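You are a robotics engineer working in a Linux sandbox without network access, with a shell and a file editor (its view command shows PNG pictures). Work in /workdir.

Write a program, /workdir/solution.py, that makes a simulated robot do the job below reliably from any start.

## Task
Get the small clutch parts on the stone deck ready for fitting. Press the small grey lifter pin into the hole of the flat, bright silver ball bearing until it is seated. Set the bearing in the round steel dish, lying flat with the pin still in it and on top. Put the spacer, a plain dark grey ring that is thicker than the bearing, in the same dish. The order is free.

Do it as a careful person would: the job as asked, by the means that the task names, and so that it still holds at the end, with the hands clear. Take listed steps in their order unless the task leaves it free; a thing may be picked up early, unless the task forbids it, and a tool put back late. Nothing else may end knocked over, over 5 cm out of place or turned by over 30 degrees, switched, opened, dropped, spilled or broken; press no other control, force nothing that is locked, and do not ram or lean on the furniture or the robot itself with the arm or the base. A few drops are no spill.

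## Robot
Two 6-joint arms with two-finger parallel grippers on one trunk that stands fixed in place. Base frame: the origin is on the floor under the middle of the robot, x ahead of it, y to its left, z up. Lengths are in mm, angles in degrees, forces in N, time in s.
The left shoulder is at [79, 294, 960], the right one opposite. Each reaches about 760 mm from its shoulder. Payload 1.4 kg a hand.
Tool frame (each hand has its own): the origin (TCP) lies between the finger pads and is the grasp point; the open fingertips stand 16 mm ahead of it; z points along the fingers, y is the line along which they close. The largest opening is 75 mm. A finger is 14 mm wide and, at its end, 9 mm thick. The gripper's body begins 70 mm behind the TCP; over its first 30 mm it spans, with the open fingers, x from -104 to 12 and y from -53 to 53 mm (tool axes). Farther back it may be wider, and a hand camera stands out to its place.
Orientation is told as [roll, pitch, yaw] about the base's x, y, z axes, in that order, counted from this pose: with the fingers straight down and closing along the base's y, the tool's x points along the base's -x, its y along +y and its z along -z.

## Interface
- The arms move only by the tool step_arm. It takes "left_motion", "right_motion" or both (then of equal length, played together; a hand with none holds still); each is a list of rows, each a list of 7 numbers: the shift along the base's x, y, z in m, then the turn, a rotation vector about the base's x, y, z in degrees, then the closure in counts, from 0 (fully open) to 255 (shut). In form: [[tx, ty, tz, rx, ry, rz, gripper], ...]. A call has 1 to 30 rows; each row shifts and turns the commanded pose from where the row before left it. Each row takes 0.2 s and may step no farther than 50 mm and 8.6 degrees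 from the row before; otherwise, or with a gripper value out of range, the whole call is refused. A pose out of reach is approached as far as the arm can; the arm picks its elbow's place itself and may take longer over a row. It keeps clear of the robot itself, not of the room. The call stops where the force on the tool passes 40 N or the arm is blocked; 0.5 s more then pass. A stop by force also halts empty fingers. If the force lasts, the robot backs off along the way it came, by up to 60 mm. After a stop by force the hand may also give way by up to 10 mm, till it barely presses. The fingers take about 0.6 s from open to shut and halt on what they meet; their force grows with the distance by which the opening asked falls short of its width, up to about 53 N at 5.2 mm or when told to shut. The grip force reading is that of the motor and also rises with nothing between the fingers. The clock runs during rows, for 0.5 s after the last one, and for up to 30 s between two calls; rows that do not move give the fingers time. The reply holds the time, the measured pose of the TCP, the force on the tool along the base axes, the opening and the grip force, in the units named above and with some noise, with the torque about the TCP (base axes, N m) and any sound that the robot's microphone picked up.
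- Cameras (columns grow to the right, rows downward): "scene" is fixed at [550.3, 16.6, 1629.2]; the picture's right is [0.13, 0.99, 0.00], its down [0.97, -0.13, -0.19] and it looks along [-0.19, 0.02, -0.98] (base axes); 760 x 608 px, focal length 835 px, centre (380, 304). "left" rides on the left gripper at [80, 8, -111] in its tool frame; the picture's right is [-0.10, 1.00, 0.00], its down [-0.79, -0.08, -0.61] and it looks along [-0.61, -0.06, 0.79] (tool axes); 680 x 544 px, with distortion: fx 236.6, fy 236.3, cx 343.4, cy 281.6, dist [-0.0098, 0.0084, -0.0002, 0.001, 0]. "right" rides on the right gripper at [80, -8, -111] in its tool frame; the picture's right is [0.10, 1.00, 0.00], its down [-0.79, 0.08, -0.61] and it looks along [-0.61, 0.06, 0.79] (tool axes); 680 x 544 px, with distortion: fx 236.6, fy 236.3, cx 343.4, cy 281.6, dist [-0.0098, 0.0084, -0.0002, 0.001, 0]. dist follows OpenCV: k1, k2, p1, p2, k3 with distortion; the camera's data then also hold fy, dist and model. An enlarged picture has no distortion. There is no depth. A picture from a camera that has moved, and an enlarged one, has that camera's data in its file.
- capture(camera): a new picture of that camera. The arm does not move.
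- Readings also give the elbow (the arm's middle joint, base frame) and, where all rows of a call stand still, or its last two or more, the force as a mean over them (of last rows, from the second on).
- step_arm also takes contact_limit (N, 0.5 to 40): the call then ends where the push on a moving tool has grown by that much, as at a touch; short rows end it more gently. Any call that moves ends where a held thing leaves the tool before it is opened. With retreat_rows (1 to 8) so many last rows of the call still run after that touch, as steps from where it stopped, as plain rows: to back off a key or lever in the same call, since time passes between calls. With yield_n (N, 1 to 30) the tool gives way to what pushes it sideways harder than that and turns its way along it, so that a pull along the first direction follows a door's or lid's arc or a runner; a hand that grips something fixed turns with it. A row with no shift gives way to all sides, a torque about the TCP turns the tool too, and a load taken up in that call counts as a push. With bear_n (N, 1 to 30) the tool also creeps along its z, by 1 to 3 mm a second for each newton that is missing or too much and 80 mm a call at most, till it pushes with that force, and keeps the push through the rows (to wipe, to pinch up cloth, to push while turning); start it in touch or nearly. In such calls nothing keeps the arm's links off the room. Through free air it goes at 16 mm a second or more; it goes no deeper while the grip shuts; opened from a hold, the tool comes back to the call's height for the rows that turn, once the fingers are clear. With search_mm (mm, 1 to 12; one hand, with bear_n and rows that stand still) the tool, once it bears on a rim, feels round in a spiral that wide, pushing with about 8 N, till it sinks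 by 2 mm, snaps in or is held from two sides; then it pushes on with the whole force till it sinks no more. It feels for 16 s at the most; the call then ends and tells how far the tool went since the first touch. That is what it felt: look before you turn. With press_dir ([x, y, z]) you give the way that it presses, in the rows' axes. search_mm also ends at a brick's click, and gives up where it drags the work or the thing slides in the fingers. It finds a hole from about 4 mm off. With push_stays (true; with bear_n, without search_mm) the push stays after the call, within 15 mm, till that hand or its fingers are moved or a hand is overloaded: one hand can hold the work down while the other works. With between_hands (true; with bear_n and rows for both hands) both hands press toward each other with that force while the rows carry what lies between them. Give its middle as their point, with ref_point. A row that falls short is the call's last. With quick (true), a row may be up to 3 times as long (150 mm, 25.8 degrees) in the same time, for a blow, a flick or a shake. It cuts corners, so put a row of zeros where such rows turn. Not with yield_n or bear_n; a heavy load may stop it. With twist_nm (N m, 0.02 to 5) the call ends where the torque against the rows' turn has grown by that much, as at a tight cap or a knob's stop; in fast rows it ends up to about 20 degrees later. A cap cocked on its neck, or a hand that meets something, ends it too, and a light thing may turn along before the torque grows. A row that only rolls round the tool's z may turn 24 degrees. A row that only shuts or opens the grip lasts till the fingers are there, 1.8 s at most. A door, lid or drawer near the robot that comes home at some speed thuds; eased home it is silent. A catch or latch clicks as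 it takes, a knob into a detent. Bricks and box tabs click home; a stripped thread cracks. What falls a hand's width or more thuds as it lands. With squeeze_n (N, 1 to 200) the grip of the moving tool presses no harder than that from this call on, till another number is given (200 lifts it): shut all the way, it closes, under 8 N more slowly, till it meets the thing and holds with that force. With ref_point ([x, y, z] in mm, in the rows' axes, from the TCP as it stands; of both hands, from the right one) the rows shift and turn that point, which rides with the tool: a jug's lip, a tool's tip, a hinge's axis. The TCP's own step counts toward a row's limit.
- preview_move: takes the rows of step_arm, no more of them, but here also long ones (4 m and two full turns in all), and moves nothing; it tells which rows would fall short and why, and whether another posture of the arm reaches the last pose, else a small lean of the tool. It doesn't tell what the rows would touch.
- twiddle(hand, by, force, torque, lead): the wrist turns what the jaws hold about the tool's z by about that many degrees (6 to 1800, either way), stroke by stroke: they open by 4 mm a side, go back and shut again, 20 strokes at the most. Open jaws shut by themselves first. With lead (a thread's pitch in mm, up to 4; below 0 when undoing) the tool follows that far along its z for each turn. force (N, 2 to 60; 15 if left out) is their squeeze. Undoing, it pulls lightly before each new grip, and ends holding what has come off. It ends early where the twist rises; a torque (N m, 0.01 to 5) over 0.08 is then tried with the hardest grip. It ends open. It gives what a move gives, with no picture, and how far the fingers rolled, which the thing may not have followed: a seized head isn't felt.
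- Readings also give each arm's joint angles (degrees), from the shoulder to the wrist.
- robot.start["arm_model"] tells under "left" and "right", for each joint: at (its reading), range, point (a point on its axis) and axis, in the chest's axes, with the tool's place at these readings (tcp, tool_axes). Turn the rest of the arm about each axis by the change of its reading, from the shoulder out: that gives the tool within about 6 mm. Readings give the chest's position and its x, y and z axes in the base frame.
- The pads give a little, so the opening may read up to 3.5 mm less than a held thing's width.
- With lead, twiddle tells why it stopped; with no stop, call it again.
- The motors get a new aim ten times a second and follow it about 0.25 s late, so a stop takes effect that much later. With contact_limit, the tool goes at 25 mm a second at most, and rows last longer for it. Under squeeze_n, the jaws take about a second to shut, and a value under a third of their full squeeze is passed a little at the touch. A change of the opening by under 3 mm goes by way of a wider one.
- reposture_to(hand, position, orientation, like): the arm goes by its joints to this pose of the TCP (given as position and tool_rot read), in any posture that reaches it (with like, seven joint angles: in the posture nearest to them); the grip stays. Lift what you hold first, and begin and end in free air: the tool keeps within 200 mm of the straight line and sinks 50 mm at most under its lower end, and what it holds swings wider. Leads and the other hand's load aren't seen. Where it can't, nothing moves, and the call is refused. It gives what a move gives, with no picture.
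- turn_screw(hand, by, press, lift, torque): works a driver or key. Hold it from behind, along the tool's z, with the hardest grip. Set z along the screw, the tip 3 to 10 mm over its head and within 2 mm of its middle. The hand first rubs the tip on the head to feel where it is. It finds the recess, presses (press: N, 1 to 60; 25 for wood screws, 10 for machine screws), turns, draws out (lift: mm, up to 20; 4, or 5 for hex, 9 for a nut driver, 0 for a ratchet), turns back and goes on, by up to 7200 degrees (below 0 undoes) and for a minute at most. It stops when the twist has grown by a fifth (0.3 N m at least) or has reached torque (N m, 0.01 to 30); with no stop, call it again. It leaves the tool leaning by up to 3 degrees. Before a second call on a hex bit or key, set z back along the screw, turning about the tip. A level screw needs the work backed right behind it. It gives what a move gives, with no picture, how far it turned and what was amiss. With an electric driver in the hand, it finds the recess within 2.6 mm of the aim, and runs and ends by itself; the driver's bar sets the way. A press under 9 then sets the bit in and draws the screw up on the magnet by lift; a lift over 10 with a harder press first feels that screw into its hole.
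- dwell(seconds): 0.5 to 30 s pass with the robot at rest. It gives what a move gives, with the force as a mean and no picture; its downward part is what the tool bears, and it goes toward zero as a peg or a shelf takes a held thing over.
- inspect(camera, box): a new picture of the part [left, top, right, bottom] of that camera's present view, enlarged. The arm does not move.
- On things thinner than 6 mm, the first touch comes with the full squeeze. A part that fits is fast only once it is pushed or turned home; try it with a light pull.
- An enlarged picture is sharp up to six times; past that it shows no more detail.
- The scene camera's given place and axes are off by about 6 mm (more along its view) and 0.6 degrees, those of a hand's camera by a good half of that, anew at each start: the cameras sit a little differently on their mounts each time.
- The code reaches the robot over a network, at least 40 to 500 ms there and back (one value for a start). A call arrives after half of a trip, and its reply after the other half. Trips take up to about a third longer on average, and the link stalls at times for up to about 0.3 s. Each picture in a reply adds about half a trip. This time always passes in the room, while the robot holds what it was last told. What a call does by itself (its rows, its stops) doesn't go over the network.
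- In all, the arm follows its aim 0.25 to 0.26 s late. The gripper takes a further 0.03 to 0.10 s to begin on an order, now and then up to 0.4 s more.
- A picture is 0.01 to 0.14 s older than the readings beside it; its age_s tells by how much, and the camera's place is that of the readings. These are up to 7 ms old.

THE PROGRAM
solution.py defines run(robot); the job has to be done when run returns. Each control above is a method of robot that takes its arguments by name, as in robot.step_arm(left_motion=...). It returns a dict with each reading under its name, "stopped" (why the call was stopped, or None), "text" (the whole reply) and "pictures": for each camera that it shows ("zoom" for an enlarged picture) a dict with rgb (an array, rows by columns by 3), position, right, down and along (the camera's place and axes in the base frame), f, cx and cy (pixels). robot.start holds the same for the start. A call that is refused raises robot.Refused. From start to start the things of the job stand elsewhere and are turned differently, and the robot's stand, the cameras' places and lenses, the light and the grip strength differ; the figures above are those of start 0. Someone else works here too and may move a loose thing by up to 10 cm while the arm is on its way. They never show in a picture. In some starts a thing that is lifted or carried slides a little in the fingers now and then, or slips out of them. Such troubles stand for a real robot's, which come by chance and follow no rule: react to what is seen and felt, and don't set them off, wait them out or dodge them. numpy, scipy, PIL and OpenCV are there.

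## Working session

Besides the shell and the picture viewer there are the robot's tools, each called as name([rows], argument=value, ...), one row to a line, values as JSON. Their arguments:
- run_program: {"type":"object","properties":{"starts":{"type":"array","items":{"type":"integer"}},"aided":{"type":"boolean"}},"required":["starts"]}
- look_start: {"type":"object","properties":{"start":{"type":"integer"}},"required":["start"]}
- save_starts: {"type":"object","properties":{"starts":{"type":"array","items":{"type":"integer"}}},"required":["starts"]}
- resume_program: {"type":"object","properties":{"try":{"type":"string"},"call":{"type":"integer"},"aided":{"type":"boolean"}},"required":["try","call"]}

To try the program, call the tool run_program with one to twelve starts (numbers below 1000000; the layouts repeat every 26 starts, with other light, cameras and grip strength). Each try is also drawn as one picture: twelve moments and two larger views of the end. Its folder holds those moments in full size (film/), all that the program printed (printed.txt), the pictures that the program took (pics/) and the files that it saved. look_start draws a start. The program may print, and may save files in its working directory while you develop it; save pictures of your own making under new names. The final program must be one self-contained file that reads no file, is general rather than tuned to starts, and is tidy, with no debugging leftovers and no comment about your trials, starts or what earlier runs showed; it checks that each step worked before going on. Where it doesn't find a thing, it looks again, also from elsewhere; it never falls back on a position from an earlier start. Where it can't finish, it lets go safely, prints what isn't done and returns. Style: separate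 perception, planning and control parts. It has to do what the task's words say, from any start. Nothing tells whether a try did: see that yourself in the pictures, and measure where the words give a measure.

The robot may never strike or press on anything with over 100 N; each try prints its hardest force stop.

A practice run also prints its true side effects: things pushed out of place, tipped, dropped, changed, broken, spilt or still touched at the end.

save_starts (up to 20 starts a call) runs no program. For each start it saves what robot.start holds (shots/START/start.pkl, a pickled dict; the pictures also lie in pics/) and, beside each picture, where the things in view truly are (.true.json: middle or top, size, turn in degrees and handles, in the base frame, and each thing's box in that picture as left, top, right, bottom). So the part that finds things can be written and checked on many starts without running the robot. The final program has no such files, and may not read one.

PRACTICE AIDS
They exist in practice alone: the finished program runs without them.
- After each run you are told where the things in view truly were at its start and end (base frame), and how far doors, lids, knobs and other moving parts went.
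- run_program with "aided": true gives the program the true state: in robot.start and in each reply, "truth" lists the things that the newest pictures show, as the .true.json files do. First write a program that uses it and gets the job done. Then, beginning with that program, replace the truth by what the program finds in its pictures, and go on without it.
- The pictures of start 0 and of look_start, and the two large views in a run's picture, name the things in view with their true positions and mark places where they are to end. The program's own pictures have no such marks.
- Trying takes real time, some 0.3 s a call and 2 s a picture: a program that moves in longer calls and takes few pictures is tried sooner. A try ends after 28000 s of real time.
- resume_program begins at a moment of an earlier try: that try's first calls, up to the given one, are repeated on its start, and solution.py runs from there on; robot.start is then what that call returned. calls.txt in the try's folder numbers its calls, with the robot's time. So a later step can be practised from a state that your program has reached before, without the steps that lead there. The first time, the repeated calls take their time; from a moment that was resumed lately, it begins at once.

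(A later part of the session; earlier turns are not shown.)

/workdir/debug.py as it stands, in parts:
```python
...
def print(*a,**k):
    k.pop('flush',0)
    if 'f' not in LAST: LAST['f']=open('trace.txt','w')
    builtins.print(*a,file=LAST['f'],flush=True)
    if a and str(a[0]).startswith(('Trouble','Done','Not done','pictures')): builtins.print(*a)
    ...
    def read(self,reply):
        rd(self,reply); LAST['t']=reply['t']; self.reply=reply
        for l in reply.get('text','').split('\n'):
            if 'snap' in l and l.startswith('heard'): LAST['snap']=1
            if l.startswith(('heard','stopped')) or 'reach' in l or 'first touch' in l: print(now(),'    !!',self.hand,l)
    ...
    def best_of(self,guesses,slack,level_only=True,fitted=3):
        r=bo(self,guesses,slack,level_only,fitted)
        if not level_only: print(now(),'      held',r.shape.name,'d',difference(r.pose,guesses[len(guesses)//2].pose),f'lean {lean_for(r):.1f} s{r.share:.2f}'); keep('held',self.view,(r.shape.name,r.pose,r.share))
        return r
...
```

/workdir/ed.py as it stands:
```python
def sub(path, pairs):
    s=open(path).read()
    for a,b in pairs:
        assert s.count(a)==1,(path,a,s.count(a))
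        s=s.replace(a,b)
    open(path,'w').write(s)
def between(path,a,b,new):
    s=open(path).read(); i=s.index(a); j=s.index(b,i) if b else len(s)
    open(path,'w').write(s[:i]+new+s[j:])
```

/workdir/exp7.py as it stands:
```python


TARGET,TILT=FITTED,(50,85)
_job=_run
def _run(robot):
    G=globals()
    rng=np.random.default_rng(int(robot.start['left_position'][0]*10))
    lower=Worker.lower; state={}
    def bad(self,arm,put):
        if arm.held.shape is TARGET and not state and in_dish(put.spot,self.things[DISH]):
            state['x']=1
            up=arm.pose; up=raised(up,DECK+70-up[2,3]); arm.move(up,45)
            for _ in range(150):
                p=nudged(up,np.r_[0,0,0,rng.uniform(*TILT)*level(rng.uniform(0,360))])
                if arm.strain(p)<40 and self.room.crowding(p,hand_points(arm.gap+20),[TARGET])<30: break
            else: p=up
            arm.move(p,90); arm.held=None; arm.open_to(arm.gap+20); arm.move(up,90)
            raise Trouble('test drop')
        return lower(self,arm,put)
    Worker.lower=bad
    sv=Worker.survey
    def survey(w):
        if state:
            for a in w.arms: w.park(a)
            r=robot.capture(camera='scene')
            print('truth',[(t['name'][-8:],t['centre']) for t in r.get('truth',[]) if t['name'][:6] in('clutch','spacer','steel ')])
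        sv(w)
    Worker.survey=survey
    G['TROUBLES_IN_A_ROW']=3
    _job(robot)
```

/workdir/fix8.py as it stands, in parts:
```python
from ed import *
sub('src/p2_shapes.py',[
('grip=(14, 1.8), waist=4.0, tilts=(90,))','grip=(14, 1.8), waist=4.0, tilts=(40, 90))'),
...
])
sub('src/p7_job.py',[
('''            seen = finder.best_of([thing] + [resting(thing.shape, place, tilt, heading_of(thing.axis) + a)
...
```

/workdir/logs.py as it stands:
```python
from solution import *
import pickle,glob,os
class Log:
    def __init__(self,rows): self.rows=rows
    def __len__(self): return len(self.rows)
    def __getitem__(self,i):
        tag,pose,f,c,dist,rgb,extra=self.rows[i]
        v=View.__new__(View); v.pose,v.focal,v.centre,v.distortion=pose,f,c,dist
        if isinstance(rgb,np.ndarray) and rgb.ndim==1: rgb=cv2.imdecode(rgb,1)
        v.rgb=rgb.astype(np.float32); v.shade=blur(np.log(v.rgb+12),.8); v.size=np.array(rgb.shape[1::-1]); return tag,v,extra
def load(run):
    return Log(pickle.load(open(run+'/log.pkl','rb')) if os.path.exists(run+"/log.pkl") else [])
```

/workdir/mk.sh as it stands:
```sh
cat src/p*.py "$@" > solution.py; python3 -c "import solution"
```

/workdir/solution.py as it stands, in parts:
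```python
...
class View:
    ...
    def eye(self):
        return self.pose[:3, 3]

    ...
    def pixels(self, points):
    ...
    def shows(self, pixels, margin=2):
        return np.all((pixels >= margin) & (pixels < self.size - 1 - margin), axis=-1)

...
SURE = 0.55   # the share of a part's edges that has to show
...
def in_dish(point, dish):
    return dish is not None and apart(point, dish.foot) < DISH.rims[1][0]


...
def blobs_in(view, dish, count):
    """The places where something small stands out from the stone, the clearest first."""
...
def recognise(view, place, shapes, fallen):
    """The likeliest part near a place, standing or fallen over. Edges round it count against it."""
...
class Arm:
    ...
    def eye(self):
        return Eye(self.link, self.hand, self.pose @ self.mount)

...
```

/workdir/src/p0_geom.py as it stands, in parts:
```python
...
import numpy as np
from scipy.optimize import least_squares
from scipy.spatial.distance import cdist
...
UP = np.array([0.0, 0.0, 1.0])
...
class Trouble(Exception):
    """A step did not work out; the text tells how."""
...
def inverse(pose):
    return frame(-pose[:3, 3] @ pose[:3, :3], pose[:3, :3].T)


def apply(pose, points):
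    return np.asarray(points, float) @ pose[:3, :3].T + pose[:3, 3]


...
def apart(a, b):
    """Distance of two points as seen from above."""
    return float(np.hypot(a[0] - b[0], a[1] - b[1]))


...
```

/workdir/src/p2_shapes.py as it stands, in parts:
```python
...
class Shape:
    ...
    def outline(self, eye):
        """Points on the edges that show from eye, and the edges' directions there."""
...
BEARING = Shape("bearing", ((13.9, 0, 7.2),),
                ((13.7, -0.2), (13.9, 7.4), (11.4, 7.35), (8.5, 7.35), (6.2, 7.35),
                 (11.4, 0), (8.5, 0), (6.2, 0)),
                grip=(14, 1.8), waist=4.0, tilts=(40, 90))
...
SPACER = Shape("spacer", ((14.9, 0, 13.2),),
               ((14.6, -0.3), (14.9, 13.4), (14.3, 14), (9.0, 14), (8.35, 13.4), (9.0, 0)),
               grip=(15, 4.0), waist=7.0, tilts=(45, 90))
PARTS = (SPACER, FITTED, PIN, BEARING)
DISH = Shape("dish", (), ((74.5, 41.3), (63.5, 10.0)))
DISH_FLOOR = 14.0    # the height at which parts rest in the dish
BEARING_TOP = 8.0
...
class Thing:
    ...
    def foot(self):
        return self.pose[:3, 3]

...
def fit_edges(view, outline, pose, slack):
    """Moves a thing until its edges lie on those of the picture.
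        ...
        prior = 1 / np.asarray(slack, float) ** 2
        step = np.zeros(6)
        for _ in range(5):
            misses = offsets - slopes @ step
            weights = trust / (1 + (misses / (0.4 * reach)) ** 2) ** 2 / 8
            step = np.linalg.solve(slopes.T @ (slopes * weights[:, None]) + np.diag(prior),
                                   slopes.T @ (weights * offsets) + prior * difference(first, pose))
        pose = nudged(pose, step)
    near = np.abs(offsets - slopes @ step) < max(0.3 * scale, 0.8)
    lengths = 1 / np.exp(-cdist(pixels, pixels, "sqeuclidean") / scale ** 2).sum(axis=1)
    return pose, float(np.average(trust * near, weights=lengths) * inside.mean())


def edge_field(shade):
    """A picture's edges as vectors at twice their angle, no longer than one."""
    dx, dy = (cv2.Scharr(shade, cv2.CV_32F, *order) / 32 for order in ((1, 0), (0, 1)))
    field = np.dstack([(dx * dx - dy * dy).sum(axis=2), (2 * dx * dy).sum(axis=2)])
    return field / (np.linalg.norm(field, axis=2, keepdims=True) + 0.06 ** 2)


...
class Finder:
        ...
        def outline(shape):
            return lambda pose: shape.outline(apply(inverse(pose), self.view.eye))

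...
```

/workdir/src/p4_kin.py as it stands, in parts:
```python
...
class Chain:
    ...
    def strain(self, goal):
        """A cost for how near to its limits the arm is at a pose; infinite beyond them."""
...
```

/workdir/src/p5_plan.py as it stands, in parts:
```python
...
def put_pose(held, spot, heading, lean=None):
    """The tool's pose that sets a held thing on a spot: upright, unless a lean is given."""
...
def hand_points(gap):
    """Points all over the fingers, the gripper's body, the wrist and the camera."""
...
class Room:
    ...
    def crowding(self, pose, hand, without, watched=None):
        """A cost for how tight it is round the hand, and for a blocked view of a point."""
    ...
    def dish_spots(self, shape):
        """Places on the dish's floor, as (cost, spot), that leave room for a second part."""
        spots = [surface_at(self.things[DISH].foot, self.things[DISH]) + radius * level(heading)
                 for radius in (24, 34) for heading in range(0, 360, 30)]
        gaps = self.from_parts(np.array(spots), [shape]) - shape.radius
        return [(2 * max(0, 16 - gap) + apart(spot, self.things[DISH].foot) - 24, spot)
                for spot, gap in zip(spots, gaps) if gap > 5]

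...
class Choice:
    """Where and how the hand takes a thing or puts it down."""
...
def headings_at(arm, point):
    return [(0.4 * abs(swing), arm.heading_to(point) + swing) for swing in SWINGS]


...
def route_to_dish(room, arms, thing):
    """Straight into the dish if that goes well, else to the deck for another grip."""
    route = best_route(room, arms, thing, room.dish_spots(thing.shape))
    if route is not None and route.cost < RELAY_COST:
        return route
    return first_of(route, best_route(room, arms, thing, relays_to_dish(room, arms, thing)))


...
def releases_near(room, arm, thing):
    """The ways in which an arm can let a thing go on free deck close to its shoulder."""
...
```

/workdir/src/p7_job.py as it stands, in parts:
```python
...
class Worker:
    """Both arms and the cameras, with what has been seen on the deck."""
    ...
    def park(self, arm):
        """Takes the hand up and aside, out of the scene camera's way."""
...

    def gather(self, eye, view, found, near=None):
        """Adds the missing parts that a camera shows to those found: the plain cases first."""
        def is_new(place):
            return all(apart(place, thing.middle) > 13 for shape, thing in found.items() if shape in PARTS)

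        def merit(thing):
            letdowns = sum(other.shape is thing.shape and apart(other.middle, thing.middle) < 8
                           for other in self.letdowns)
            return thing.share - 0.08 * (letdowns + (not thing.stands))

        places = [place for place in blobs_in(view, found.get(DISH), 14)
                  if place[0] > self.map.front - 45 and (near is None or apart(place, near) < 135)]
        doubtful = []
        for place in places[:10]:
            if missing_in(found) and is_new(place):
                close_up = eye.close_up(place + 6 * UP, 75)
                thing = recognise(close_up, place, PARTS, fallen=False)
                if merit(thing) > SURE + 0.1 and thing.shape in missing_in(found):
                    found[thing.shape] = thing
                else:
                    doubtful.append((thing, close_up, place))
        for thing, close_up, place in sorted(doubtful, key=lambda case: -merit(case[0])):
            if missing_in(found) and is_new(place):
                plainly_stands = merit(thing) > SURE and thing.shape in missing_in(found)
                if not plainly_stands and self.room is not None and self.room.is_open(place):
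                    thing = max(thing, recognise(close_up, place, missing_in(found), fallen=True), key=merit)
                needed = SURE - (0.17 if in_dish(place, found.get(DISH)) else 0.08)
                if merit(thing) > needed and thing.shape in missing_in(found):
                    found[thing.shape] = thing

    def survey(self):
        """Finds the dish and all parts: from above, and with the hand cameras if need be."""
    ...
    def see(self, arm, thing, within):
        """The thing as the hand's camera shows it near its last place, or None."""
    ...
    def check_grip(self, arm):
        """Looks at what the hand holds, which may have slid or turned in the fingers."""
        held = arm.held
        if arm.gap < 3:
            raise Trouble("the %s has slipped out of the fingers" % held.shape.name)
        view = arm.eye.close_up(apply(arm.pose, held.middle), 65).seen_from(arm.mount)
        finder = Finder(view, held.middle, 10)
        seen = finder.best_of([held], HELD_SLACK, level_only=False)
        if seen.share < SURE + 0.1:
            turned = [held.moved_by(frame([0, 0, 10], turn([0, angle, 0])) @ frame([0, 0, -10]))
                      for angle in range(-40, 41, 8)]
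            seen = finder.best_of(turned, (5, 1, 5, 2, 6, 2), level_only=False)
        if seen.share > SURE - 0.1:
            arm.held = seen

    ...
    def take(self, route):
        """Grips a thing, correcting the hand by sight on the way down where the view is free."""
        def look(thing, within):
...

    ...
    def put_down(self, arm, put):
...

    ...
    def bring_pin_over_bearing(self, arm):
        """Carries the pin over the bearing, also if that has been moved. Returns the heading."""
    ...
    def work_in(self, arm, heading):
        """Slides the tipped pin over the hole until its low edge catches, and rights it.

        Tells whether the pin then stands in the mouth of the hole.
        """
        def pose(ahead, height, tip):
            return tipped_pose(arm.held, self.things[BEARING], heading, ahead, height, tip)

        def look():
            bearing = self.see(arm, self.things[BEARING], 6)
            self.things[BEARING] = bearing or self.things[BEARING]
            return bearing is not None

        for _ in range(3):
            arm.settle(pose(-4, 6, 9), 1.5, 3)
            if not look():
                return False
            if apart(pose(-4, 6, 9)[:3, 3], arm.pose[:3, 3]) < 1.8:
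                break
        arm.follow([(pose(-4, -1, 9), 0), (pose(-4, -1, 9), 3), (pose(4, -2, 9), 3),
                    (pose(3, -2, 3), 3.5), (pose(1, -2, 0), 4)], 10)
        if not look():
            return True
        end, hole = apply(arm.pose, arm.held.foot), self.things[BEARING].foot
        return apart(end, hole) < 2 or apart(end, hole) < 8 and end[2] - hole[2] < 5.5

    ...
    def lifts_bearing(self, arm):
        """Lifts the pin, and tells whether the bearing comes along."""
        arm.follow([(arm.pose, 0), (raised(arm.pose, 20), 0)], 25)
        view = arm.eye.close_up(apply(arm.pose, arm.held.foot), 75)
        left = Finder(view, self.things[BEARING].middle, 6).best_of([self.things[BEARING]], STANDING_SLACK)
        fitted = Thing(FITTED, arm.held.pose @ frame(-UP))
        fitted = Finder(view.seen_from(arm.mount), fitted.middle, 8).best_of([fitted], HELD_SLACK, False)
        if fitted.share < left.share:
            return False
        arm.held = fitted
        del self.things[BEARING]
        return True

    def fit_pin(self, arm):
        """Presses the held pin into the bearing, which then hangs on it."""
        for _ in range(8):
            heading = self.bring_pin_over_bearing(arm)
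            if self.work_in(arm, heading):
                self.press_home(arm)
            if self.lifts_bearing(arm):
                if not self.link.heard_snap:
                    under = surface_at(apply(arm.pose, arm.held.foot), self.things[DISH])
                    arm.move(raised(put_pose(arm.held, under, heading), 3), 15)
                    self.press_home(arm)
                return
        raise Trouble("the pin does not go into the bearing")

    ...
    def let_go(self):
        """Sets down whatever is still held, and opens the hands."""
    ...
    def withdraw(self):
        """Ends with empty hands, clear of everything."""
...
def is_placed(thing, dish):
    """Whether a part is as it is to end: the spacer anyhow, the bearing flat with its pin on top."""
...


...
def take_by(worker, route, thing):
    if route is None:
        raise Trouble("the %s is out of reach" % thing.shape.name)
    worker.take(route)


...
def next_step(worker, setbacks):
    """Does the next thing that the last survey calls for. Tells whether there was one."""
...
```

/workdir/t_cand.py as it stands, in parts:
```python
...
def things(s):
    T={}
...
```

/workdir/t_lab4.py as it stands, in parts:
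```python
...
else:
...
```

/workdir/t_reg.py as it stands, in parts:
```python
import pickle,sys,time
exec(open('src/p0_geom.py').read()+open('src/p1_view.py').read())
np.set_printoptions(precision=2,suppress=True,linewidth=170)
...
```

View /workdir/pics/a.png

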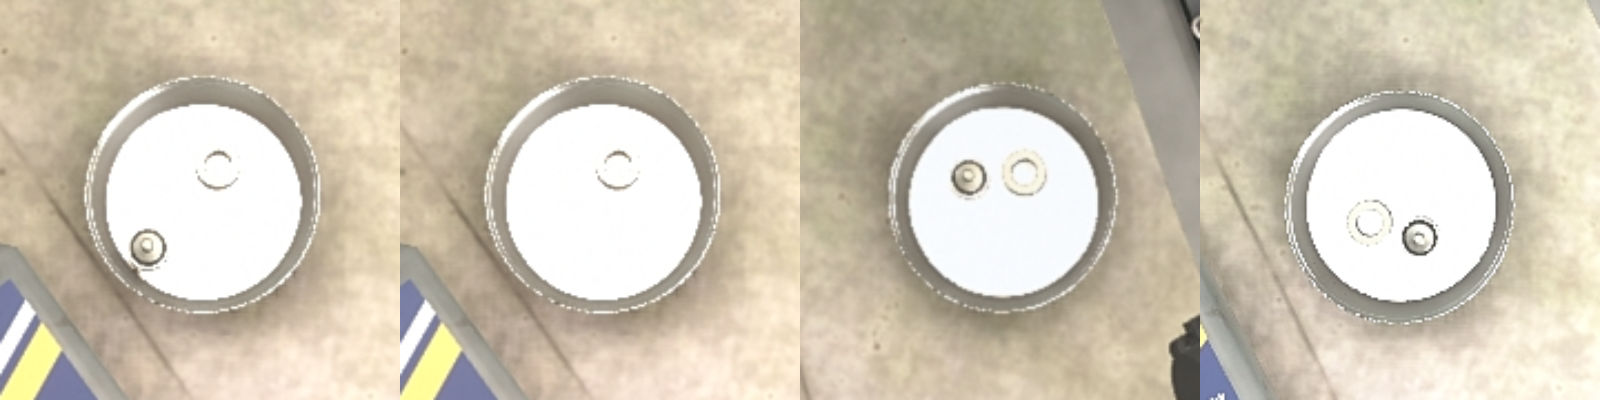

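```bash
cd /workdir && export OMP_NUM_THREADS=1 OPENBLAS_NUM_THREADS=1; cat > fix9.py <<'EOF'
from ed import *
sub('src/p0_geom.py',[('from scipy.optimize import','from scipy.linalg import eigh\nfrom scipy.optimize import')])
sub('src/p2_shapes.py',[
('''    near = np.abs(offsets - slopes @ step) < max(0.3 * scale, 0.8)
    lengths = 1 / np.exp(-cdist(pixels, pixels, "sqeuclidean") / scale ** 2).sum(axis=1)
    return pose, float(np.average(trust * near, weights=lengths) * inside.mean())
''','''    near = np.abs(offsets - slopes @ step) < max(0.3 * scale, 0.8)
    return pose, share_of(trust * near, pixels / scale, normals) * inside.mean()


def share_of(borne_out, spots, normals):
    """The share of an outline's length that is borne out. Edges of one direction alone count little."""
    lengths = 1 / np.exp(-cdist(spots, spots, "sqeuclidean")).sum(axis=1)
    whole, part = (normals.T @ (normals * weights[:, None]) for weights in (lengths, lengths * borne_out))
    weakest = eigh(part, whole + 1e-6 * np.eye(2), eigvals_only=True)[0]
    return float(min(np.average(borne_out, weights=lengths), weakest + 0.25))
'''),
])
sub('src/p7_job.py',[
('''        places = [place for place in blobs_in(view, found.get(DISH), 14)
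                  if place[0] > self.map.front - 45 and (near is None or apart(place, near) < 135)]
        doubtful = []
        for place in places[:10]:
''','''        places = [place for place in self.places_in(eye, view, found.get(DISH))
                  if near is None or apart(place, near) < 135]
        doubtful = []
        for place in places[:11]:
'''),
('''    def gather(self, eye''','''    def places_in(self, eye, view, dish):
        """Where parts may be. The dish's floor glares, so it gets a picture of its own."""
        places = []
        if dish is not None and view.shows(view.pixels(dish.foot), 10):
            close_up = eye.close_up(dish.foot + DISH_FLOOR * UP, 190)
            places = [place for place in blobs_in(close_up, dish, 4) if in_dish(place, dish)]
        return places + [place for place in blobs_in(view, dish, 20) if place[0] > self.map.front - 45
                         and min(apart(place, arm.chain.foot) for arm in self.arms) < 780]

    def gather(self, eye'''),
('''        def look():
            bearing = self.see(arm, self.things[BEARING], 6)
            self.things[BEARING] = bearing or self.things[BEARING]
            return bearing is not None

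''',''),
('''            if not look():
                return False
            if apart(pose''','''            bearing = self.see(arm, self.things[BEARING], 6)
            if bearing is None:
                return False
            self.things[BEARING] = bearing
            if apart(pose'''),
('''        if not look():
            return True
        end, hole = apply(arm.pose, arm.held.foot), self.things[BEARING].foot
        return apart(end, hole) < 2 or apart(end, hole) < 8 and end[2] - hole[2] < 5.5
''','''        return apply(arm.pose, arm.held.foot)[2] < bearing.foot[2] + BEARING_TOP - 1
'''),
('''self.things[BEARING].middle, 6).best_of''','''self.things[BEARING].middle, 10).best_of'''),
('''        if fitted.share < left.share:
''','''        if fitted.share < left.share or fitted.share < SURE and not self.link.heard_snap:
'''),
('''            heading = self.bring_pin_over_bearing(arm)
            if self.work_in''','''            heading = self.bring_pin_over_bearing(arm)
            self.link.heard_snap = False
            if self.work_in'''),
('''    if route is None:
        raise Trouble("the %s is out of reach"''','''    if route is None:
        worker.letdowns.append(thing)
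        raise Trouble("the %s is out of reach"'''),
])
EOF
python3 fix9.py; sh mk.sh; python3 t_lab4.py a;  cat > t_x.py <<'EOF'
from logs import *
import solution
np.set_printoptions(precision=2,suppress=True)
L=load('runs/025_start19'); tag,v,e=L[95]; t=recognise(v,e[0],PARTS,True); print(t.shape.name,t.tilt,t.share)
SH={s.name:s for s in PARTS}
d=[]
for run in sorted(glob.glob('runs/022_*'))[:8]+sorted(glob.glob('runs/023_*'))[1:4]:
    L=load(run)
    for i,row in enumerate(L.rows):
        tag,e=row[0],row[-1]
        if tag=='see' and e[3]: s,pose,sh=SH[e[0]],e[3][0],e[3][1]
        elif tag=='held': s,pose,sh=SH[e[0]],e[1],e[2]
        else: continue
        v=L[i][1]; _,n=fit_edges(v,lambda p:s.outline(apply(inverse(p),v.eye)),pose,(.5,.5,.5,.3,.3,.3)); d.append((round(n-sh,2),round(sh,2),run[5:],i,tag,s.name))
print(len(d),sorted(d)[:10])
EOF
python3 t_x.py
```

```text
wrong []
true low [0.0, 0.15, 0.58, 0.59, 0.59, 0.6, 0.63, 0.64, 0.65, 0.65, 0.65, 0.67, 0.67, 0.68]
clutter [[0.34, 'pin', 0], [0.34, 'spacer', 0], [0.34, 'spacer', 0], [0.35, 'pin', 0], [0.35, 'pin', 0], [0.36, 'bearing', 0], [0.36, 'pin', 0], [0.38, 'pin', 0]]
bearing 86.50622931021684 0.31203102341829264
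227 [(np.float64(-0.26), 0.62, '022_start56', 13, 'held', 'spacer'), (np.float64(-0.12), 0.59, '022_start62', 54, 'held', 'bearing with the pin'), (np.float64(-0.09), 0.49, '022_start62', 47, 'see', 'bearing with the pin'), (np.float64(-0.08), 0.39, '022_start62', 55, 'held', 'bearing with the pin'), (np.float64(-0.07), 0.5, '022_start62', 48, 'see', 'bearing with the pin'), (np.float64(-0.06), 0.54, '022_start62', 53, 'held', 'bearing with the pin'), (np.float64(-0.05), 0.39, '022_start62', 56, 'held', 'bearing with the pin'), (np.float64(-0.04), 0.3, '022_start60', 8, 'held', 'spacer'), (np.float64(-0.04), 0.94, '022_start61', 14, 'see', 'pin'), (np.float64(-0.02), 0.79, '022_start62', 6, 'held', 'spacer')]
```

```bash
cd /workdir && for s in 18 22 24 25; do echo == $s; sed -n '/test drop/,$p' runs/025_start$s/trace.txt | grep -v "miss \[\|fix \[\|open_to\| s0\.[012][0-9]>\| s-0" | cut -c1-200; done; grep -h "work_in\|snap" runs/02[45]_*/trace.txt | cut -c1-100
```

```text
== 18
Trouble: test drop.
truth [(' bearing', [531.0, 242.0, 738.0]), ('rts dish', [521.0, 217.0, 741.0]), ('cer ring', [545.0, 217.0, 741.0]), ('fter pin', [531.0, 242.0, 746.0])]
 240.8 survey 
 240.8    find_dish  -> <dish [523. 216. 720.] t0 s0.67> 
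 240.8    recognise [530.7 241.  734. ] -> <bearing with t [532.6 241.8 734. ] t0 s0.53> #31
 240.8    recognise [547.4 205.7 734. ] -> <spacer [545.9 216.9 733.9] t0 s0.51> #33
 240.8    recognise [830.9  79.6 720. ] -> <spacer [830.6  79.3 720. ] t0 s0.31> #34
 240.8    recognise [530.7 241.  734. ] -> <bearing [533.2 243.7 742.8] t44 s0.38> #41
 240.8    recognise [547.4 205.7 734. ] -> <spacer [547.5 223.8 744.2] t44 s0.33> #42
Done: the bearing with its pin, and the spacer, are in the dish.
pictures 60 real 254
== 22
Trouble: test drop.
truth [(' bearing', [492.0, 91.0, 747.0]), ('rts dish', [495.0, 68.0, 741.0]), ('cer ring', [482.0, 47.0, 741.0]), ('fter pin', [493.0, 98.0, 743.0])]
 192.2 survey 
 192.2    find_dish  -> <dish [507.  78. 720.] t0 s0.64> 
 192.2    recognise [502.5 101.6 734. ] -> <bearing [504.7 100.9 734. ] t0 s0.40> #20
 192.2    recognise [488.8  56.7 734. ] -> <spacer [494.5  56.6 733.8] t0 s0.80> #21
 192.2    recognise [854.6  33.1 720. ] -> <spacer [854.   32.3 720. ] t0 s0.36> #22
 192.2    recognise [502.5 101.6 734. ] -> <bearing with t [503.2  97.5 749.4] t122 s0.77> #30
 192.2 take R(c100 left <bearing with t [503.2  97.5 749.4] t122 s0.77> [c84 [503.2  97.5 749.4] h265 l50] [c49 [480. 200. 720.] h62 l-32])
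 221.7       fix None z 103 front 432
 221.7    see left <bearing with t [503.2  97.5 749.4] t122 s0.77> 10 -> <bearing with t [502.9  97.5 747. ] t123 s0.78> #32
 226.1       fix None z 62 front 432
 226.1    see left <bearing with t [502.9  97.5 747. ] t123 s0.78> 5 -> None #34
 236.8       held bearing with the pin d [ 2.7 -0.2  1.7 -0.  -0.  -0. ] lean -7.7 s0.25
 236.8    see left <bearing with t [502.9  97.5 747. ] t123 s0.78> 5 -> None #36
 241.0       held bearing with the pin d [-2.   0.2  2.4  0.   0.   0. ] lean -7.7 s0.28
 241.0    see left <bearing with t [502.9  97.5 747. ] t123 s0.78> 5 -> None #38
 243.8       shut left gap 26.5 moved [-0.2  0.3 -0.2] corner z 17.9
 243.8       held bearing with the pin d [-1.6 -2.4 -1.5  0.   0.5  0. ] lean -72.9 s0.28
 243.8       held bearing with the pin d [ -7.9   1.7 -12.    0.  -41.1  -0.3] lean -114.5 s0.42
 243.8 set_aside left
 243.8 put_down left [c50 [480. 200. 720.] h62 l-32]
 263.0    lower [c50 [480. 200. 720.] h62 l-32]
 263.0       held bearing with the pin d [ 1.   0.1  2.1 -0.  -0.1 -0.1] lean -73.5 s0.85
truth [(' bearing', [468.0, 203.0, 724.0]), ('rts dish', [495.0, 68.0, 741.0]), ('cer ring', [482.0, 47.0, 741.0]), ('fter pin', [468.0, 203.0, 732.0])]
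 282.9 survey 
 282.9    find_dish  -> <dish [507.  78. 720.] t0 s0.64> 
 282.9    recognise [476.3 209.8 720. ] -> <bearing with t [478.9 211.7 720. ] t0 s0.78> #42
 282.9    recognise [488.8  56.7 734. ] -> <spacer [494.5  56.6 733.8] t0 s0.80> #43
 282.9 take R(c0 left <bearing with t [478.9 211.7 720. ] t0 s0.78> [c0 [478.9 211.7 720. ] h-12 l22] [c0 [527.8  90.  734. ] h-24 lNone])
 294.7    see left <bearing with t [478.9 211.7 720. ] t0 s0.78> 10 -> <bearing with t [479.1 211.6 719.6] t0 s0.90> #44
 301.6    see left <bearing with t [479.1 211.6 719.6] t0 s0.90> 5 -> <bearing with t [479.6 211.5 719.4] t0 s0.94> #45
 305.5    see left <bearing with t [479.6 211.5 719.4] t0 s0.94> 5 -> <bearing with t [479.  209.6 719. ] t0 s0.93> #46
 308.4       shut left gap 6.3 moved [-0.6 -0.1 -0.4] corner z 11.9
 308.4       held bearing with the pin d [-0.8  0.2 -0.1 -0.3 -0.   0.1] lean 22.4 s0.89
 308.4 deliver left
 314.9    find_dish  -> <dish [507.  78. 720.] t0 s0.51> 
 314.9    lower [c0 [527.8  90.  734. ] h-24 lNone]
 314.9       held bearing with the pin d [ 0.  -0.1 -0.   0.2  0.  -0.1] lean 22.4 s0.80
truth [(' bearing', [516.0, 80.0, 738.0]), ('rts dish', [495.0, 68.0, 741.0]), ('cer ring', [482.0, 47.0, 741.0]), ('fter pin', [516.0, 80.0, 746.0])]
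 336.6 survey 
 336.6    find_dish  -> <dish [507.  77. 720.] t0 s0.64> 
 336.6    recognise [525.   90.9 734. ] -> <bearing with t [527.7  89.9 733.9] t0 s0.80> #49
 336.6    recognise [488.8  56.7 734. ] -> <spacer [494.5  56.6 733.8] t0 s0.81> #50
Done: the bearing with its pin, and the spacer, are in the dish.
pictures 68 real 326
== 24
Trouble: test drop.
truth [(' bearing', [489.0, 275.0, 738.0]), ('rts dish', [502.0, 257.0, 741.0]), ('cer ring', [525.0, 257.0, 741.0]), ('fter pin', [489.0, 275.0, 746.0])]
 276.6 survey 
 276.6    find_dish  -> <dish [507. 256. 720.] t0 s0.70> 
 276.6    recognise [492.9 275.2 734. ] -> <bearing with t [494.1 273.6 733.9] t0 s0.79> #27
 276.6    recognise [531.1 254.7 734. ] -> <spacer [529.2 256.3 733.8] t0 s0.78> #28
Done: the bearing with its pin, and the spacer, are in the dish.
pictures 48 real 236
== 25
Trouble: test drop.
truth [(' bearing', [543.0, 180.0, 738.0]), ('rts dish', [544.0, 155.0, 741.0]), ('cer ring', [568.0, 155.0, 741.0]), ('fter pin', [543.0, 180.0, 746.0])]
 357.8 survey 
 357.8    find_dish  -> <dish [554. 154. 720.] t0 s0.64> 
 357.8    recognise [552.7 179.4 734. ] -> <bearing with t [552.7 179.3 734. ] t0 s0.87> #81
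 357.8    recognise [747.7  42.5 720. ] -> <spacer [748.8  44.8 720. ] t0 s0.30> #86
 412.9    recognise [585.2 155.3 734. ] -> <spacer [577.7 154.9 734.1] t0 s0.61> #113
Done: the bearing with its pin, and the spacer, are in the dish.
pictures 120 real 437
  92.7    work_in right 18.9 -> True off [-4.5 -0.4  3.8]
  95.7     !! right heard: snap
  92.3    work_in right 26.7 -> True off [ 1.7 -0.1  4. ]
  95.4     !! right heard: snap
 112.5    work_in right 29.4 -> True off [ 1.  -0.   3.8]
 116.2     !! right heard: snap
  97.8    work_in right 14.8 -> True off [1.9 0.3 3.9]
 101.0     !! right heard: snap
  96.2    work_in right 26.7 -> True off [-0.  -0.1  5.2]
  99.0     !! right heard: snap
  98.8    work_in right 35.8 -> True off [0.6 0.  4.5]
 102.0     !! right heard: snap
 145.2    work_in right 18.9 -> True off [ 0.7 -0.1  4.4]
 148.1     !! right heard: snap
 227.3    work_in right 26.7 -> True off [1.3 0.5 4.7]
 230.3     !! right heard: snap
 422.3    work_in right 29.4 -> True off [2.6 0.4 3.8]
 425.9     !! right heard: snap
 151.1    work_in right 14.8 -> True off [1.9 0.2 3.6]
 154.2     !! right heard: snap
 172.9    work_in right 40.5 -> True off [ 0.4 -0.1  4.6]
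 176.6     !! right heard: snap
 206.4    work_in right 35.8 -> True off [-5.3 -0.7  3. ]
 209.4     !! right heard: snap
```

```bash
cd /workdir && cat > fix10.py <<'EOF'
from ed import *
sub('src/p7_job.py',[
('''            seen = finder.best_of(turned, (5, 1, 5, 2, 6, 2), level_only=False)
        if seen.share''','''            other = finder.best_of(turned, (5, 1, 5, 2, 6, 2), level_only=False)
            if other.share > max(seen.share + 0.05, SURE):
                seen = other
        if seen.share'''),
])
EOF
python3 fix10.py; sed -i 's/^TARGET,TILT=.*/TARGET,TILT=SPACER,(70,95)/' exp7.py; python3 - <<'EOF'
s=open('/workdir/exp7.py').read()
s=s.replace("    G['TROUBLES_IN_A_ROW']=3\n","""    G['TROUBLES_IN_A_ROW']=3
    ns=G['next_step']
    def step(w,n):
        if state and is_placed(w.things[SPACER],w.things[DISH]): print('Done spacer tilt',w.things[SPACER].tilt); return False
        return ns(w,n)
    G['next_step']=step
""")
open('/workdir/exp8.py','w').write(s)
EOF
sh mk.sh debug.py exp8.py
```

```text
(no output)
```

run_program(starts=[18,19,21,22,24,25], aided=true)

```text
start 18: the program ran to its end; ended at 103 s after 58 calls; force stops 0; side effects: none; picture: runs/026_start18/film.png
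truly, at the start (base frame, mm): clutch release bearing middle [494.0, -151.0, 724.0], turned -104.0 degrees; steel parts dish middle [521.0, 217.0, 741.0], turned -127.0 degrees; spacer ring middle [570.0, 13.0, 727.0], turned -140.0 degrees; rag middle [490.0, -689.0, 727.0]
truly, at the end (base frame, mm): clutch release bearing middle [494.0, -151.0, 724.0], turned -104.0 degrees; steel parts dish middle [521.0, 217.0, 741.0], turned -127.0 degrees; spacer ring middle [543.0, 212.0, 741.0], turned -132.0 degrees; clutch lifter pin middle [540.0, -130.0, 731.0], turned -90.0 degrees; rag middle [490.0, -689.0, 727.0]; low stool middle [764.0, -375.0, 800.0], turned -90.0 degrees
Trouble: test drop.
Done spacer tilt 0.028262367692882005
Not done: the pin has not snapped into the bearing; the bearing is not seen lying flat in the dish with the pin on top.
pictures 25 real 109

start 19: the program ran to its end; ended at 158 s after 80 calls; force stops 0; side effects: none; picture: runs/026_start19/film.png
truly, at the start (base frame, mm): clutch release bearing middle [409.0, -135.0, 724.0], turned 126.0 degrees; steel parts dish middle [563.0, 144.0, 741.0], turned -178.0 degrees; spacer ring middle [583.0, -159.0, 727.0], turned 163.0 degrees; clutch lifter pin middle [490.0, -180.0, 731.0], turned -90.0 degrees
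truly, at the end (base frame, mm): clutch release bearing middle [409.0, -135.0, 724.0], turned 126.0 degrees; steel parts dish middle [563.0, 144.0, 741.0], turned -178.0 degrees; spacer ring middle [563.0, 160.0, 741.0], turned -112.0 degrees; clutch lifter pin middle [490.0, -180.0, 731.0], turned -90.0 degrees; low stool middle [714.0, -425.0, 800.0], turned -90.0 degrees
Trouble: the spacer is not where it was.
Trouble: test drop.
Done spacer tilt 0.013827783084878385
Not done: the pin has not snapped into the bearing; the bearing is not seen lying flat in the dish with the pin on top.
pictures 35 real 169

start 21: the program ran to its end; ended at 164 s after 72 calls; force stops 0; side effects: none; picture: runs/026_start21/film.png
truly, at the start (base frame, mm): clutch release bearing middle [448.0, -99.0, 724.0], turned -63.0 degrees; steel parts dish middle [478.0, 182.0, 741.0], turned 124.0 degrees; spacer ring middle [533.0, -127.0, 727.0], turned 109.0 degrees; clutch lifter pin middle [490.0, -130.0, 731.0], turned -90.0 degrees
truly, at the end (base frame, mm): clutch release bearing middle [448.0, -99.0, 724.0], turned -63.0 degrees; steel parts dish middle [478.0, 182.0, 741.0], turned 124.0 degrees; spacer ring middle [471.0, 156.0, 741.0], turned 141.0 degrees; clutch lifter pin middle [490.0, -130.0, 731.0], turned -90.0 degrees; low stool middle [714.0, -375.0, 800.0], turned -90.0 degrees; rag middle [441.0, -689.0, 727.0]; oil bottle middle [732.0, 248.0, 748.0], turned 2.0 degrees
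Trouble: the spacer is not where it was.
Trouble: test drop.
Done spacer tilt 0.005893032808469858
Not done: the pin has not snapped into the bearing; the bearing is not seen lying flat in the dish with the pin on top.
pictures 33 real 156

start 22: the program ran to its end; ended at 114 s after 61 calls; force stops 0; side effects: none; picture: runs/026_start22/film.png
truly, at the start (base frame, mm): clutch release bearing middle [487.0, -196.0, 724.0], turned -1.0 degrees; steel parts dish middle [495.0, 68.0, 741.0], turned 167.0 degrees; spacer ring middle [594.0, -67.0, 727.0], turned -56.0 degrees; clutch lifter pin middle [540.0, -180.0, 731.0], turned -90.0 degrees
truly, at the end (base frame, mm): clutch release bearing middle [487.0, -196.0, 724.0], turned -1.0 degrees; steel parts dish middle [495.0, 68.0, 741.0], turned 167.0 degrees; spacer ring middle [483.0, 38.0, 741.0], turned -41.0 degrees; clutch lifter pin middle [540.0, -180.0, 731.0], turned -90.0 degrees
Trouble: test drop.
Done spacer tilt 0.08532981035036678
Not done: the pin has not snapped into the bearing; the bearing is not seen lying flat in the dish with the pin on top.
pictures 23 real 104

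start 24: the program ran to its end; ended at 128 s after 59 calls; force stops 0; side effects: none; picture: runs/026_start24/film.png
truly, at the start (base frame, mm): clutch release bearing middle [464.0, 48.0, 724.0], turned -126.0 degrees; steel parts dish middle [502.0, 257.0, 741.0], turned -82.0 degrees; spacer ring middle [622.0, 87.0, 727.0], turned -74.0 degrees; clutch lifter pin middle [540.0, -130.0, 731.0], turned -90.0 degrees
truly, at the end (base frame, mm): clutch release bearing middle [464.0, 48.0, 724.0], turned -126.0 degrees; steel parts dish middle [502.0, 257.0, 741.0], turned -82.0 degrees; spacer ring middle [529.0, 255.0, 741.0], turned -66.0 degrees; clutch lifter pin middle [540.0, -130.0, 731.0], turned -90.0 degrees; rag middle [490.0, -689.0, 727.0]; low stool middle [764.0, -375.0, 800.0], turned -90.0 degrees
Trouble: test drop.
Done spacer tilt 0.06407768599940152
Not done: the pin has not snapped into the bearing; the bearing is not seen lying flat in the dish with the pin on top.
pictures 23 real 111

start 25: the program ran to its end; ended at 232 s after 126 calls; force stops 0; side effects: none; picture: runs/026_start25/film.png
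truly, at the start (base frame, mm): clutch release bearing middle [449.0, -13.0, 724.0], turned 145.0 degrees; steel parts dish middle [544.0, 155.0, 741.0], turned -36.0 degrees; spacer ring middle [513.0, -84.0, 727.0], turned 101.0 degrees; clutch lifter pin middle [490.0, -180.0, 731.0], turned -90.0 degrees
truly, at the end (base frame, mm): clutch release bearing middle [452.0, -12.0, 724.0], turned 144.0 degrees; steel parts dish middle [544.0, 155.0, 741.0], turned -36.0 degrees; spacer ring middle [569.0, 151.0, 741.0], turned 111.0 degrees; clutch lifter pin middle [490.0, -180.0, 731.0], turned -90.0 degrees; low stool middle [714.0, -425.0, 800.0], turned -90.0 degrees
Trouble: the left arm was stopped: stopped in row 12 (left hand): the held thing left the tool; the commanded pose is now the measured one.
Trouble: test drop.
Done spacer tilt 0.0043449075207384604
Not done: the pin has not snapped into the bearing; the bearing is not seen lying flat in the dish with the pin on top.
pictures 58 real 213
```

```bash
cd /workdir && cat runs/026_start25/trace.txt | grep -v "miss \[\|fix \[\|open_to\| s0\.[012][0-9]>\| s-0" | cut -c1-200; cat > exp9.py <<'EOF'


_job=_run
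def _run(robot):
    G=globals()
    w=Worker(robot); w.survey()
    old=G['LEANS']; G['LEANS']=(50,)
    near=min(w.arms,key=lambda a:apart(a.chain.foot,w.things[DISH].foot))
    into=apart(near.chain.foot,w.things[DISH].foot)<450
    r=route_to_dish(w.room,[near] if into else w.arms,w.things[SPACER]); G['LEANS']=old
    for _ in range(2):
        try: w.take(r); break
        except Trouble:
            w.survey(); G['LEANS']=(50,); r=route_to_dish(w.room,[near] if into else w.arms,w.things[SPACER]); G['LEANS']=old
    arm=r.arm
    rng=np.random.default_rng(int(robot.start['left_position'][0]*10))
    spots=[s for c,s in w.room.dish_spots(SPACER)] if into else [p.spot for p in releases_near(w.room,arm,r.thing)]
    opts=[]
    for s in spots[::2]:
        for c,h in headings_at(arm,s):
            for l in (-36,-28):
                p=put_pose(arm.held,s,h,l); c2=arm.strain(p)+w.room.crowding(p,hand_points(46),[SPACER])
                if c2<30: opts.append(Choice(c2,s,h,l))
    print('opts',len(opts),into)
    w.put_down(arm,opts[rng.integers(len(opts))])
    def truth():
        for a in w.arms: w.park(a)
        r=robot.capture(camera='scene')
        print('truth',[(t['name'][-8:],t['centre']) for t in r.get('truth',[]) if t['name'][:6] in('clutch','spacer','steel ')])
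    for _ in range(6):
        try:
            w.let_go(); truth(); w.survey()
            if is_placed(w.things[SPACER],w.things[DISH]): print('Done spacer tilt',w.things[SPACER].tilt); break
            next_step(w,0)
        except Trouble as t: print('Trouble',t)
    w.withdraw()
EOF
sh mk.sh debug.py exp9.py
```

```text
   0.0 survey 
  17.6    calibrate_mount left -> True 
  35.0    calibrate_mount right -> True 
  43.2    find_dish  -> <dish [554. 154. 720.] t0 s0.64> 
  43.2    recognise [460.1 -11.3 720. ] -> <bearing [458.3 -12.1 720. ] t0 s0.80> #0
  43.2    recognise [523.8 -81.  720. ] -> <spacer [521.6 -83.3 720. ] t0 s0.79> #1
  43.2    recognise [ 499.9 -180.5  720. ] -> <pin [ 498.2 -178.9  720. ] t0 s0.85> #4
  43.2 take R(c8 left <spacer [521.6 -83.3 720. ] t0 s0.79> [c0 [521.6 -83.3 720. ] h-40 l30] [c0 [578. 154. 734.] h-16 lNone])
  61.5    see left <spacer [521.6 -83.3 720. ] t0 s0.79> 10 -> <spacer [521.8 -83.4 719.9] t0 s0.97> #5
  68.0    see left <spacer [521.8 -83.4 719.9] t0 s0.97> 5 -> <spacer [521.9 -83.6 719.8] t0 s0.98> #6
  71.5    see left <spacer [521.9 -83.6 719.8] t0 s0.98> 5 -> <spacer [521.9 -83.5 719.1] t0 s0.94> #7
  74.4       shut left gap 28.5 moved [-0. -0. -2.] corner z 2.7
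  74.4       held spacer d [-1.7  0.1 -1.5  0.1 -0.4 -0. ] lean 29.5 s0.90
  74.4 deliver left
  80.9     !! left stopped in row 12 (left hand): the held thing left the tool; the commanded pose is now the measured one
Trouble: the left arm was stopped: stopped in row 12 (left hand): the held thing left the tool; the commanded pose is now the measured one.
  82.6 survey 
  90.8    find_dish  -> <dish [554. 154. 720.] t0 s0.64> 
  90.8    recognise [460.1 -11.3 720. ] -> <bearing [458.3 -12.1 720. ] t0 s0.80> #9
  90.8    recognise [532.7 -23.2 720. ] -> <spacer [531.4 -24.1 720. ] t0 s0.31> #10
  90.8    recognise [ 499.9 -180.5  720. ] -> <pin [ 498.2 -178.9  720. ] t0 s0.85> #12
  90.8    recognise [532.7 -23.2 720. ] -> <spacer [535.7 -18.3 734.9] t90 s0.71> #20
  90.8 take R(c17 right <spacer [535.7 -18.3 734.9] t90 s0.71> [c0 [535.7 -18.3 734.9] h58 l50] [c17 [ 450. -100.  720.] h102 l-32])
 115.8    see right <spacer [535.7 -18.3 734.9] t90 s0.71> 10 -> <spacer [535.6 -18.1 732.6] t90 s0.85> #21
 124.1       fix None z 44 front 400
 124.1    see right <spacer [535.6 -18.1 732.6] t90 s0.85> 5 -> <spacer [534.8 -17.8 731.9] t90 s0.89> #23
 129.5       held spacer d [ 0.5 -0.1  0.3 -0.   0.  -0. ] lean 90.0 s0.95
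 129.5    see right <spacer [534.8 -17.8 731.9] t90 s0.89> 5 -> <spacer [535.3 -18.  732.3] t90 s0.95> #25
 132.4       shut right gap 28.8 moved [-0.   0.3  0.1] corner z 5.2
 132.4       held spacer d [ 0.1 -0.   0.1 -0.1  0.4 -0. ] lean -39.6 s0.94
 132.4 set_aside right
 132.4 put_down right [c17 [ 450. -100.  720.] h102 l-32]
 144.7    lower [c17 [ 450. -100.  720.] h102 l-32]
 144.7       held spacer d [-0.1 -0.  -0.3 -0.1 -0.8 -0.1] lean -40.4 s0.96
 161.6 survey 
 168.8    find_dish  -> <dish [554. 154. 720.] t0 s0.64> 
 168.8    recognise [463.  -10.3 720. ] -> <bearing [461.8 -11.4 720. ] t0 s0.78> #28
 168.8    recognise [ 453.1 -100.9  720. ] -> <spacer [450.5 -98.4 720. ] t0 s0.74> #29
 168.8    recognise [ 499.9 -180.5  720. ] -> <pin [ 498.2 -178.9  720. ] t0 s0.86> #31
 168.8 take R(c0 left <spacer [450.5 -98.4 720. ] t0 s0.74> [c0 [450.5 -98.4 720. ] h-46 l22] [c0 [578. 154. 734.] h-16 lNone])
 185.6    see left <spacer [450.5 -98.4 720. ] t0 s0.74> 10 -> <spacer [450.6 -98.5 719.9] t0 s0.94> #32
 192.7    see left <spacer [450.6 -98.5 719.9] t0 s0.94> 5 -> <spacer [450.6 -98.6 719.9] t0 s0.97> #33
 196.5    see left <spacer [450.6 -98.6 719.9] t0 s0.97> 5 -> <spacer [450.8 -98.4 719.4] t0 s0.95> #34
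 199.4       shut left gap 24.9 moved [ 0.1 -0.3 -1.7] corner z 2.4
 199.4       held spacer d [-0.4  0.1 -1.5  0.   0.1 -0. ] lean 22.0 s0.88
 199.4 deliver left
 208.1    find_dish  -> <dish [555. 155. 720.] t0 s0.53> 
Trouble: test drop.
truth [(' bearing', [452.0, -12.0, 724.0]), ('rts dish', [544.0, 155.0, 741.0]), ('cer ring', [569.0, 151.0, 741.0]), ('fter pin', [490.0, -180.0, 731.0])]
 227.5 survey 
 227.5    find_dish  -> <dish [554. 154. 720.] t0 s0.64> 
 227.5    recognise [577.3 152.8 734. ] -> <spacer [578.9 150.2 734. ] t0 s0.94> #36
 227.5    recognise [462.1 -10.3 720. ] -> <bearing [461.8 -11.3 720. ] t0 s0.82> #37
 227.5    recognise [ 499.9 -180.5  720. ] -> <pin [ 498.2 -178.9  720. ] t0 s0.86> #39
Done spacer tilt 0.0043449075207384604
Not done: the pin has not snapped into the bearing; the bearing is not seen lying flat in the dish with the pin on top.
pictures 58 real 213
```

run_program(starts=[21,24,22,23,25,19], aided=true)

```text
start 21: the program ran to its end; ended at 139 s after 68 calls; force stops 0; side effects: none; picture: runs/027_start21/film.png
truly, at the start (base frame, mm): clutch release bearing middle [448.0, -99.0, 724.0], turned -63.0 degrees; steel parts dish middle [478.0, 182.0, 741.0], turned 124.0 degrees; spacer ring middle [533.0, -127.0, 727.0], turned 109.0 degrees; clutch lifter pin middle [490.0, -130.0, 731.0], turned -90.0 degrees
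truly, at the end (base frame, mm): clutch release bearing middle [448.0, -99.0, 724.0], turned -63.0 degrees; steel parts dish middle [478.0, 182.0, 741.0], turned 124.0 degrees; spacer ring middle [457.0, 207.0, 747.0], turned 4.0 degrees; clutch lifter pin middle [490.0, -130.0, 731.0], turned -90.0 degrees; low stool middle [714.0, -375.0, 800.0], turned -90.0 degrees; rag middle [441.0, -689.0, 727.0]; oil bottle middle [732.0, 248.0, 748.0], turned 2.0 degrees
Done spacer tilt 89.77240871309291
pictures 32 real 113

start 24: the program ran to its end; ended at 137 s after 66 calls; force stops 0; side effects: none; picture: runs/027_start24/film.png
truly, at the start (base frame, mm): clutch release bearing middle [464.0, 48.0, 724.0], turned -126.0 degrees; steel parts dish middle [502.0, 257.0, 741.0], turned -82.0 degrees; spacer ring middle [622.0, 87.0, 727.0], turned -74.0 degrees; clutch lifter pin middle [540.0, -130.0, 731.0], turned -90.0 degrees
truly, at the end (base frame, mm): clutch release bearing middle [464.0, 48.0, 724.0], turned -126.0 degrees; steel parts dish middle [502.0, 257.0, 741.0], turned -82.0 degrees; spacer ring middle [512.0, 273.0, 747.0], turned 169.0 degrees; clutch lifter pin middle [540.0, -130.0, 731.0], turned -90.0 degrees; rag middle [490.0, -689.0, 727.0]; low stool middle [764.0, -375.0, 800.0], turned -90.0 degrees
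Done spacer tilt 89.92977514723633
pictures 31 real 115

start 22: the program ran to its end; ended at 277 s after 153 calls; force stops 0; side effects: none; picture: runs/027_start22/film.png
truly, at the start (base frame, mm): clutch release bearing middle [487.0, -196.0, 724.0], turned -1.0 degrees; steel parts dish middle [495.0, 68.0, 741.0], turned 167.0 degrees; spacer ring middle [594.0, -67.0, 727.0], turned -56.0 degrees; clutch lifter pin middle [540.0, -180.0, 731.0], turned -90.0 degrees
truly, at the end (base frame, mm): clutch release bearing middle [487.0, -196.0, 724.0], turned -1.0 degrees; steel parts dish middle [495.0, 68.0, 741.0], turned 167.0 degrees; spacer ring middle [481.0, 46.0, 741.0], turned 138.0 degrees; clutch lifter pin middle [540.0, -180.0, 731.0], turned -90.0 degrees
Trouble the spacer is not where it was
Done spacer tilt 0.044356636239814846
pictures 76 real 254

start 23: the program ran to its end; ended at 156 s after 91 calls; force stops 0; side effects: none; picture: runs/027_start23/film.png
truly, at the start (base frame, mm): clutch release bearing middle [536.0, -56.0, 724.0], turned -73.0 degrees; steel parts dish middle [620.0, 110.0, 741.0], turned 116.0 degrees; spacer ring middle [606.0, -23.0, 727.0], turned 117.0 degrees; clutch lifter pin middle [590.0, -180.0, 731.0], turned -90.0 degrees
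truly, at the end (base frame, mm): clutch release bearing middle [536.0, -56.0, 724.0], turned -73.0 degrees; steel parts dish middle [620.0, 110.0, 741.0], turned 116.0 degrees; spacer ring middle [596.0, 121.0, 741.0], turned -164.0 degrees; clutch lifter pin middle [590.0, -180.0, 731.0], turned -90.0 degrees
Done spacer tilt 0.009912929081666398
pictures 36 real 141

start 25: the program ran to its end; ended at 423 s after 255 calls; force stops 0; side effects: none; picture: runs/027_start25/film.png
truly, at the start (base frame, mm): clutch release bearing middle [449.0, -13.0, 724.0], turned 145.0 degrees; steel parts dish middle [544.0, 155.0, 741.0], turned -36.0 degrees; spacer ring middle [513.0, -84.0, 727.0], turned 101.0 degrees; clutch lifter pin middle [490.0, -180.0, 731.0], turned -90.0 degrees
truly, at the end (base frame, mm): clutch release bearing middle [449.0, -13.0, 724.0], turned 145.0 degrees; steel parts dish middle [544.0, 155.0, 741.0], turned -36.0 degrees; spacer ring middle [567.0, 154.0, 741.0], turned -119.0 degrees; clutch lifter pin middle [490.0, -180.0, 731.0], turned -90.0 degrees; low stool middle [714.0, -425.0, 800.0], turned -90.0 degrees
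Trouble the spacer is not where it was
Trouble the left arm was stopped: stopped in row 11 (left hand): the held thing left the tool; the commanded pose is now the measured one
Done spacer tilt 0.0035471397606684643
pictures 142 real 410

start 19: the program ran to its end; ended at 181 s after 108 calls; force stops 0; side effects: none; picture: runs/027_start19/film.png
truly, at the start (base frame, mm): clutch release bearing middle [409.0, -135.0, 724.0], turned 126.0 degrees; steel parts dish middle [563.0, 144.0, 741.0], turned -178.0 degrees; spacer ring middle [583.0, -159.0, 727.0], turned 163.0 degrees; clutch lifter pin middle [490.0, -180.0, 731.0], turned -90.0 degrees
truly, at the end (base frame, mm): clutch release bearing middle [409.0, -135.0, 724.0], turned 126.0 degrees; steel parts dish middle [563.0, 144.0, 741.0], turned -178.0 degrees; spacer ring middle [576.0, 167.0, 741.0], turned -132.0 degrees; clutch lifter pin middle [490.0, -180.0, 731.0], turned -90.0 degrees; low stool middle [714.0, -425.0, 800.0], turned -90.0 degrees
Done spacer tilt 0.01156484088826698
pictures 53 real 175
```

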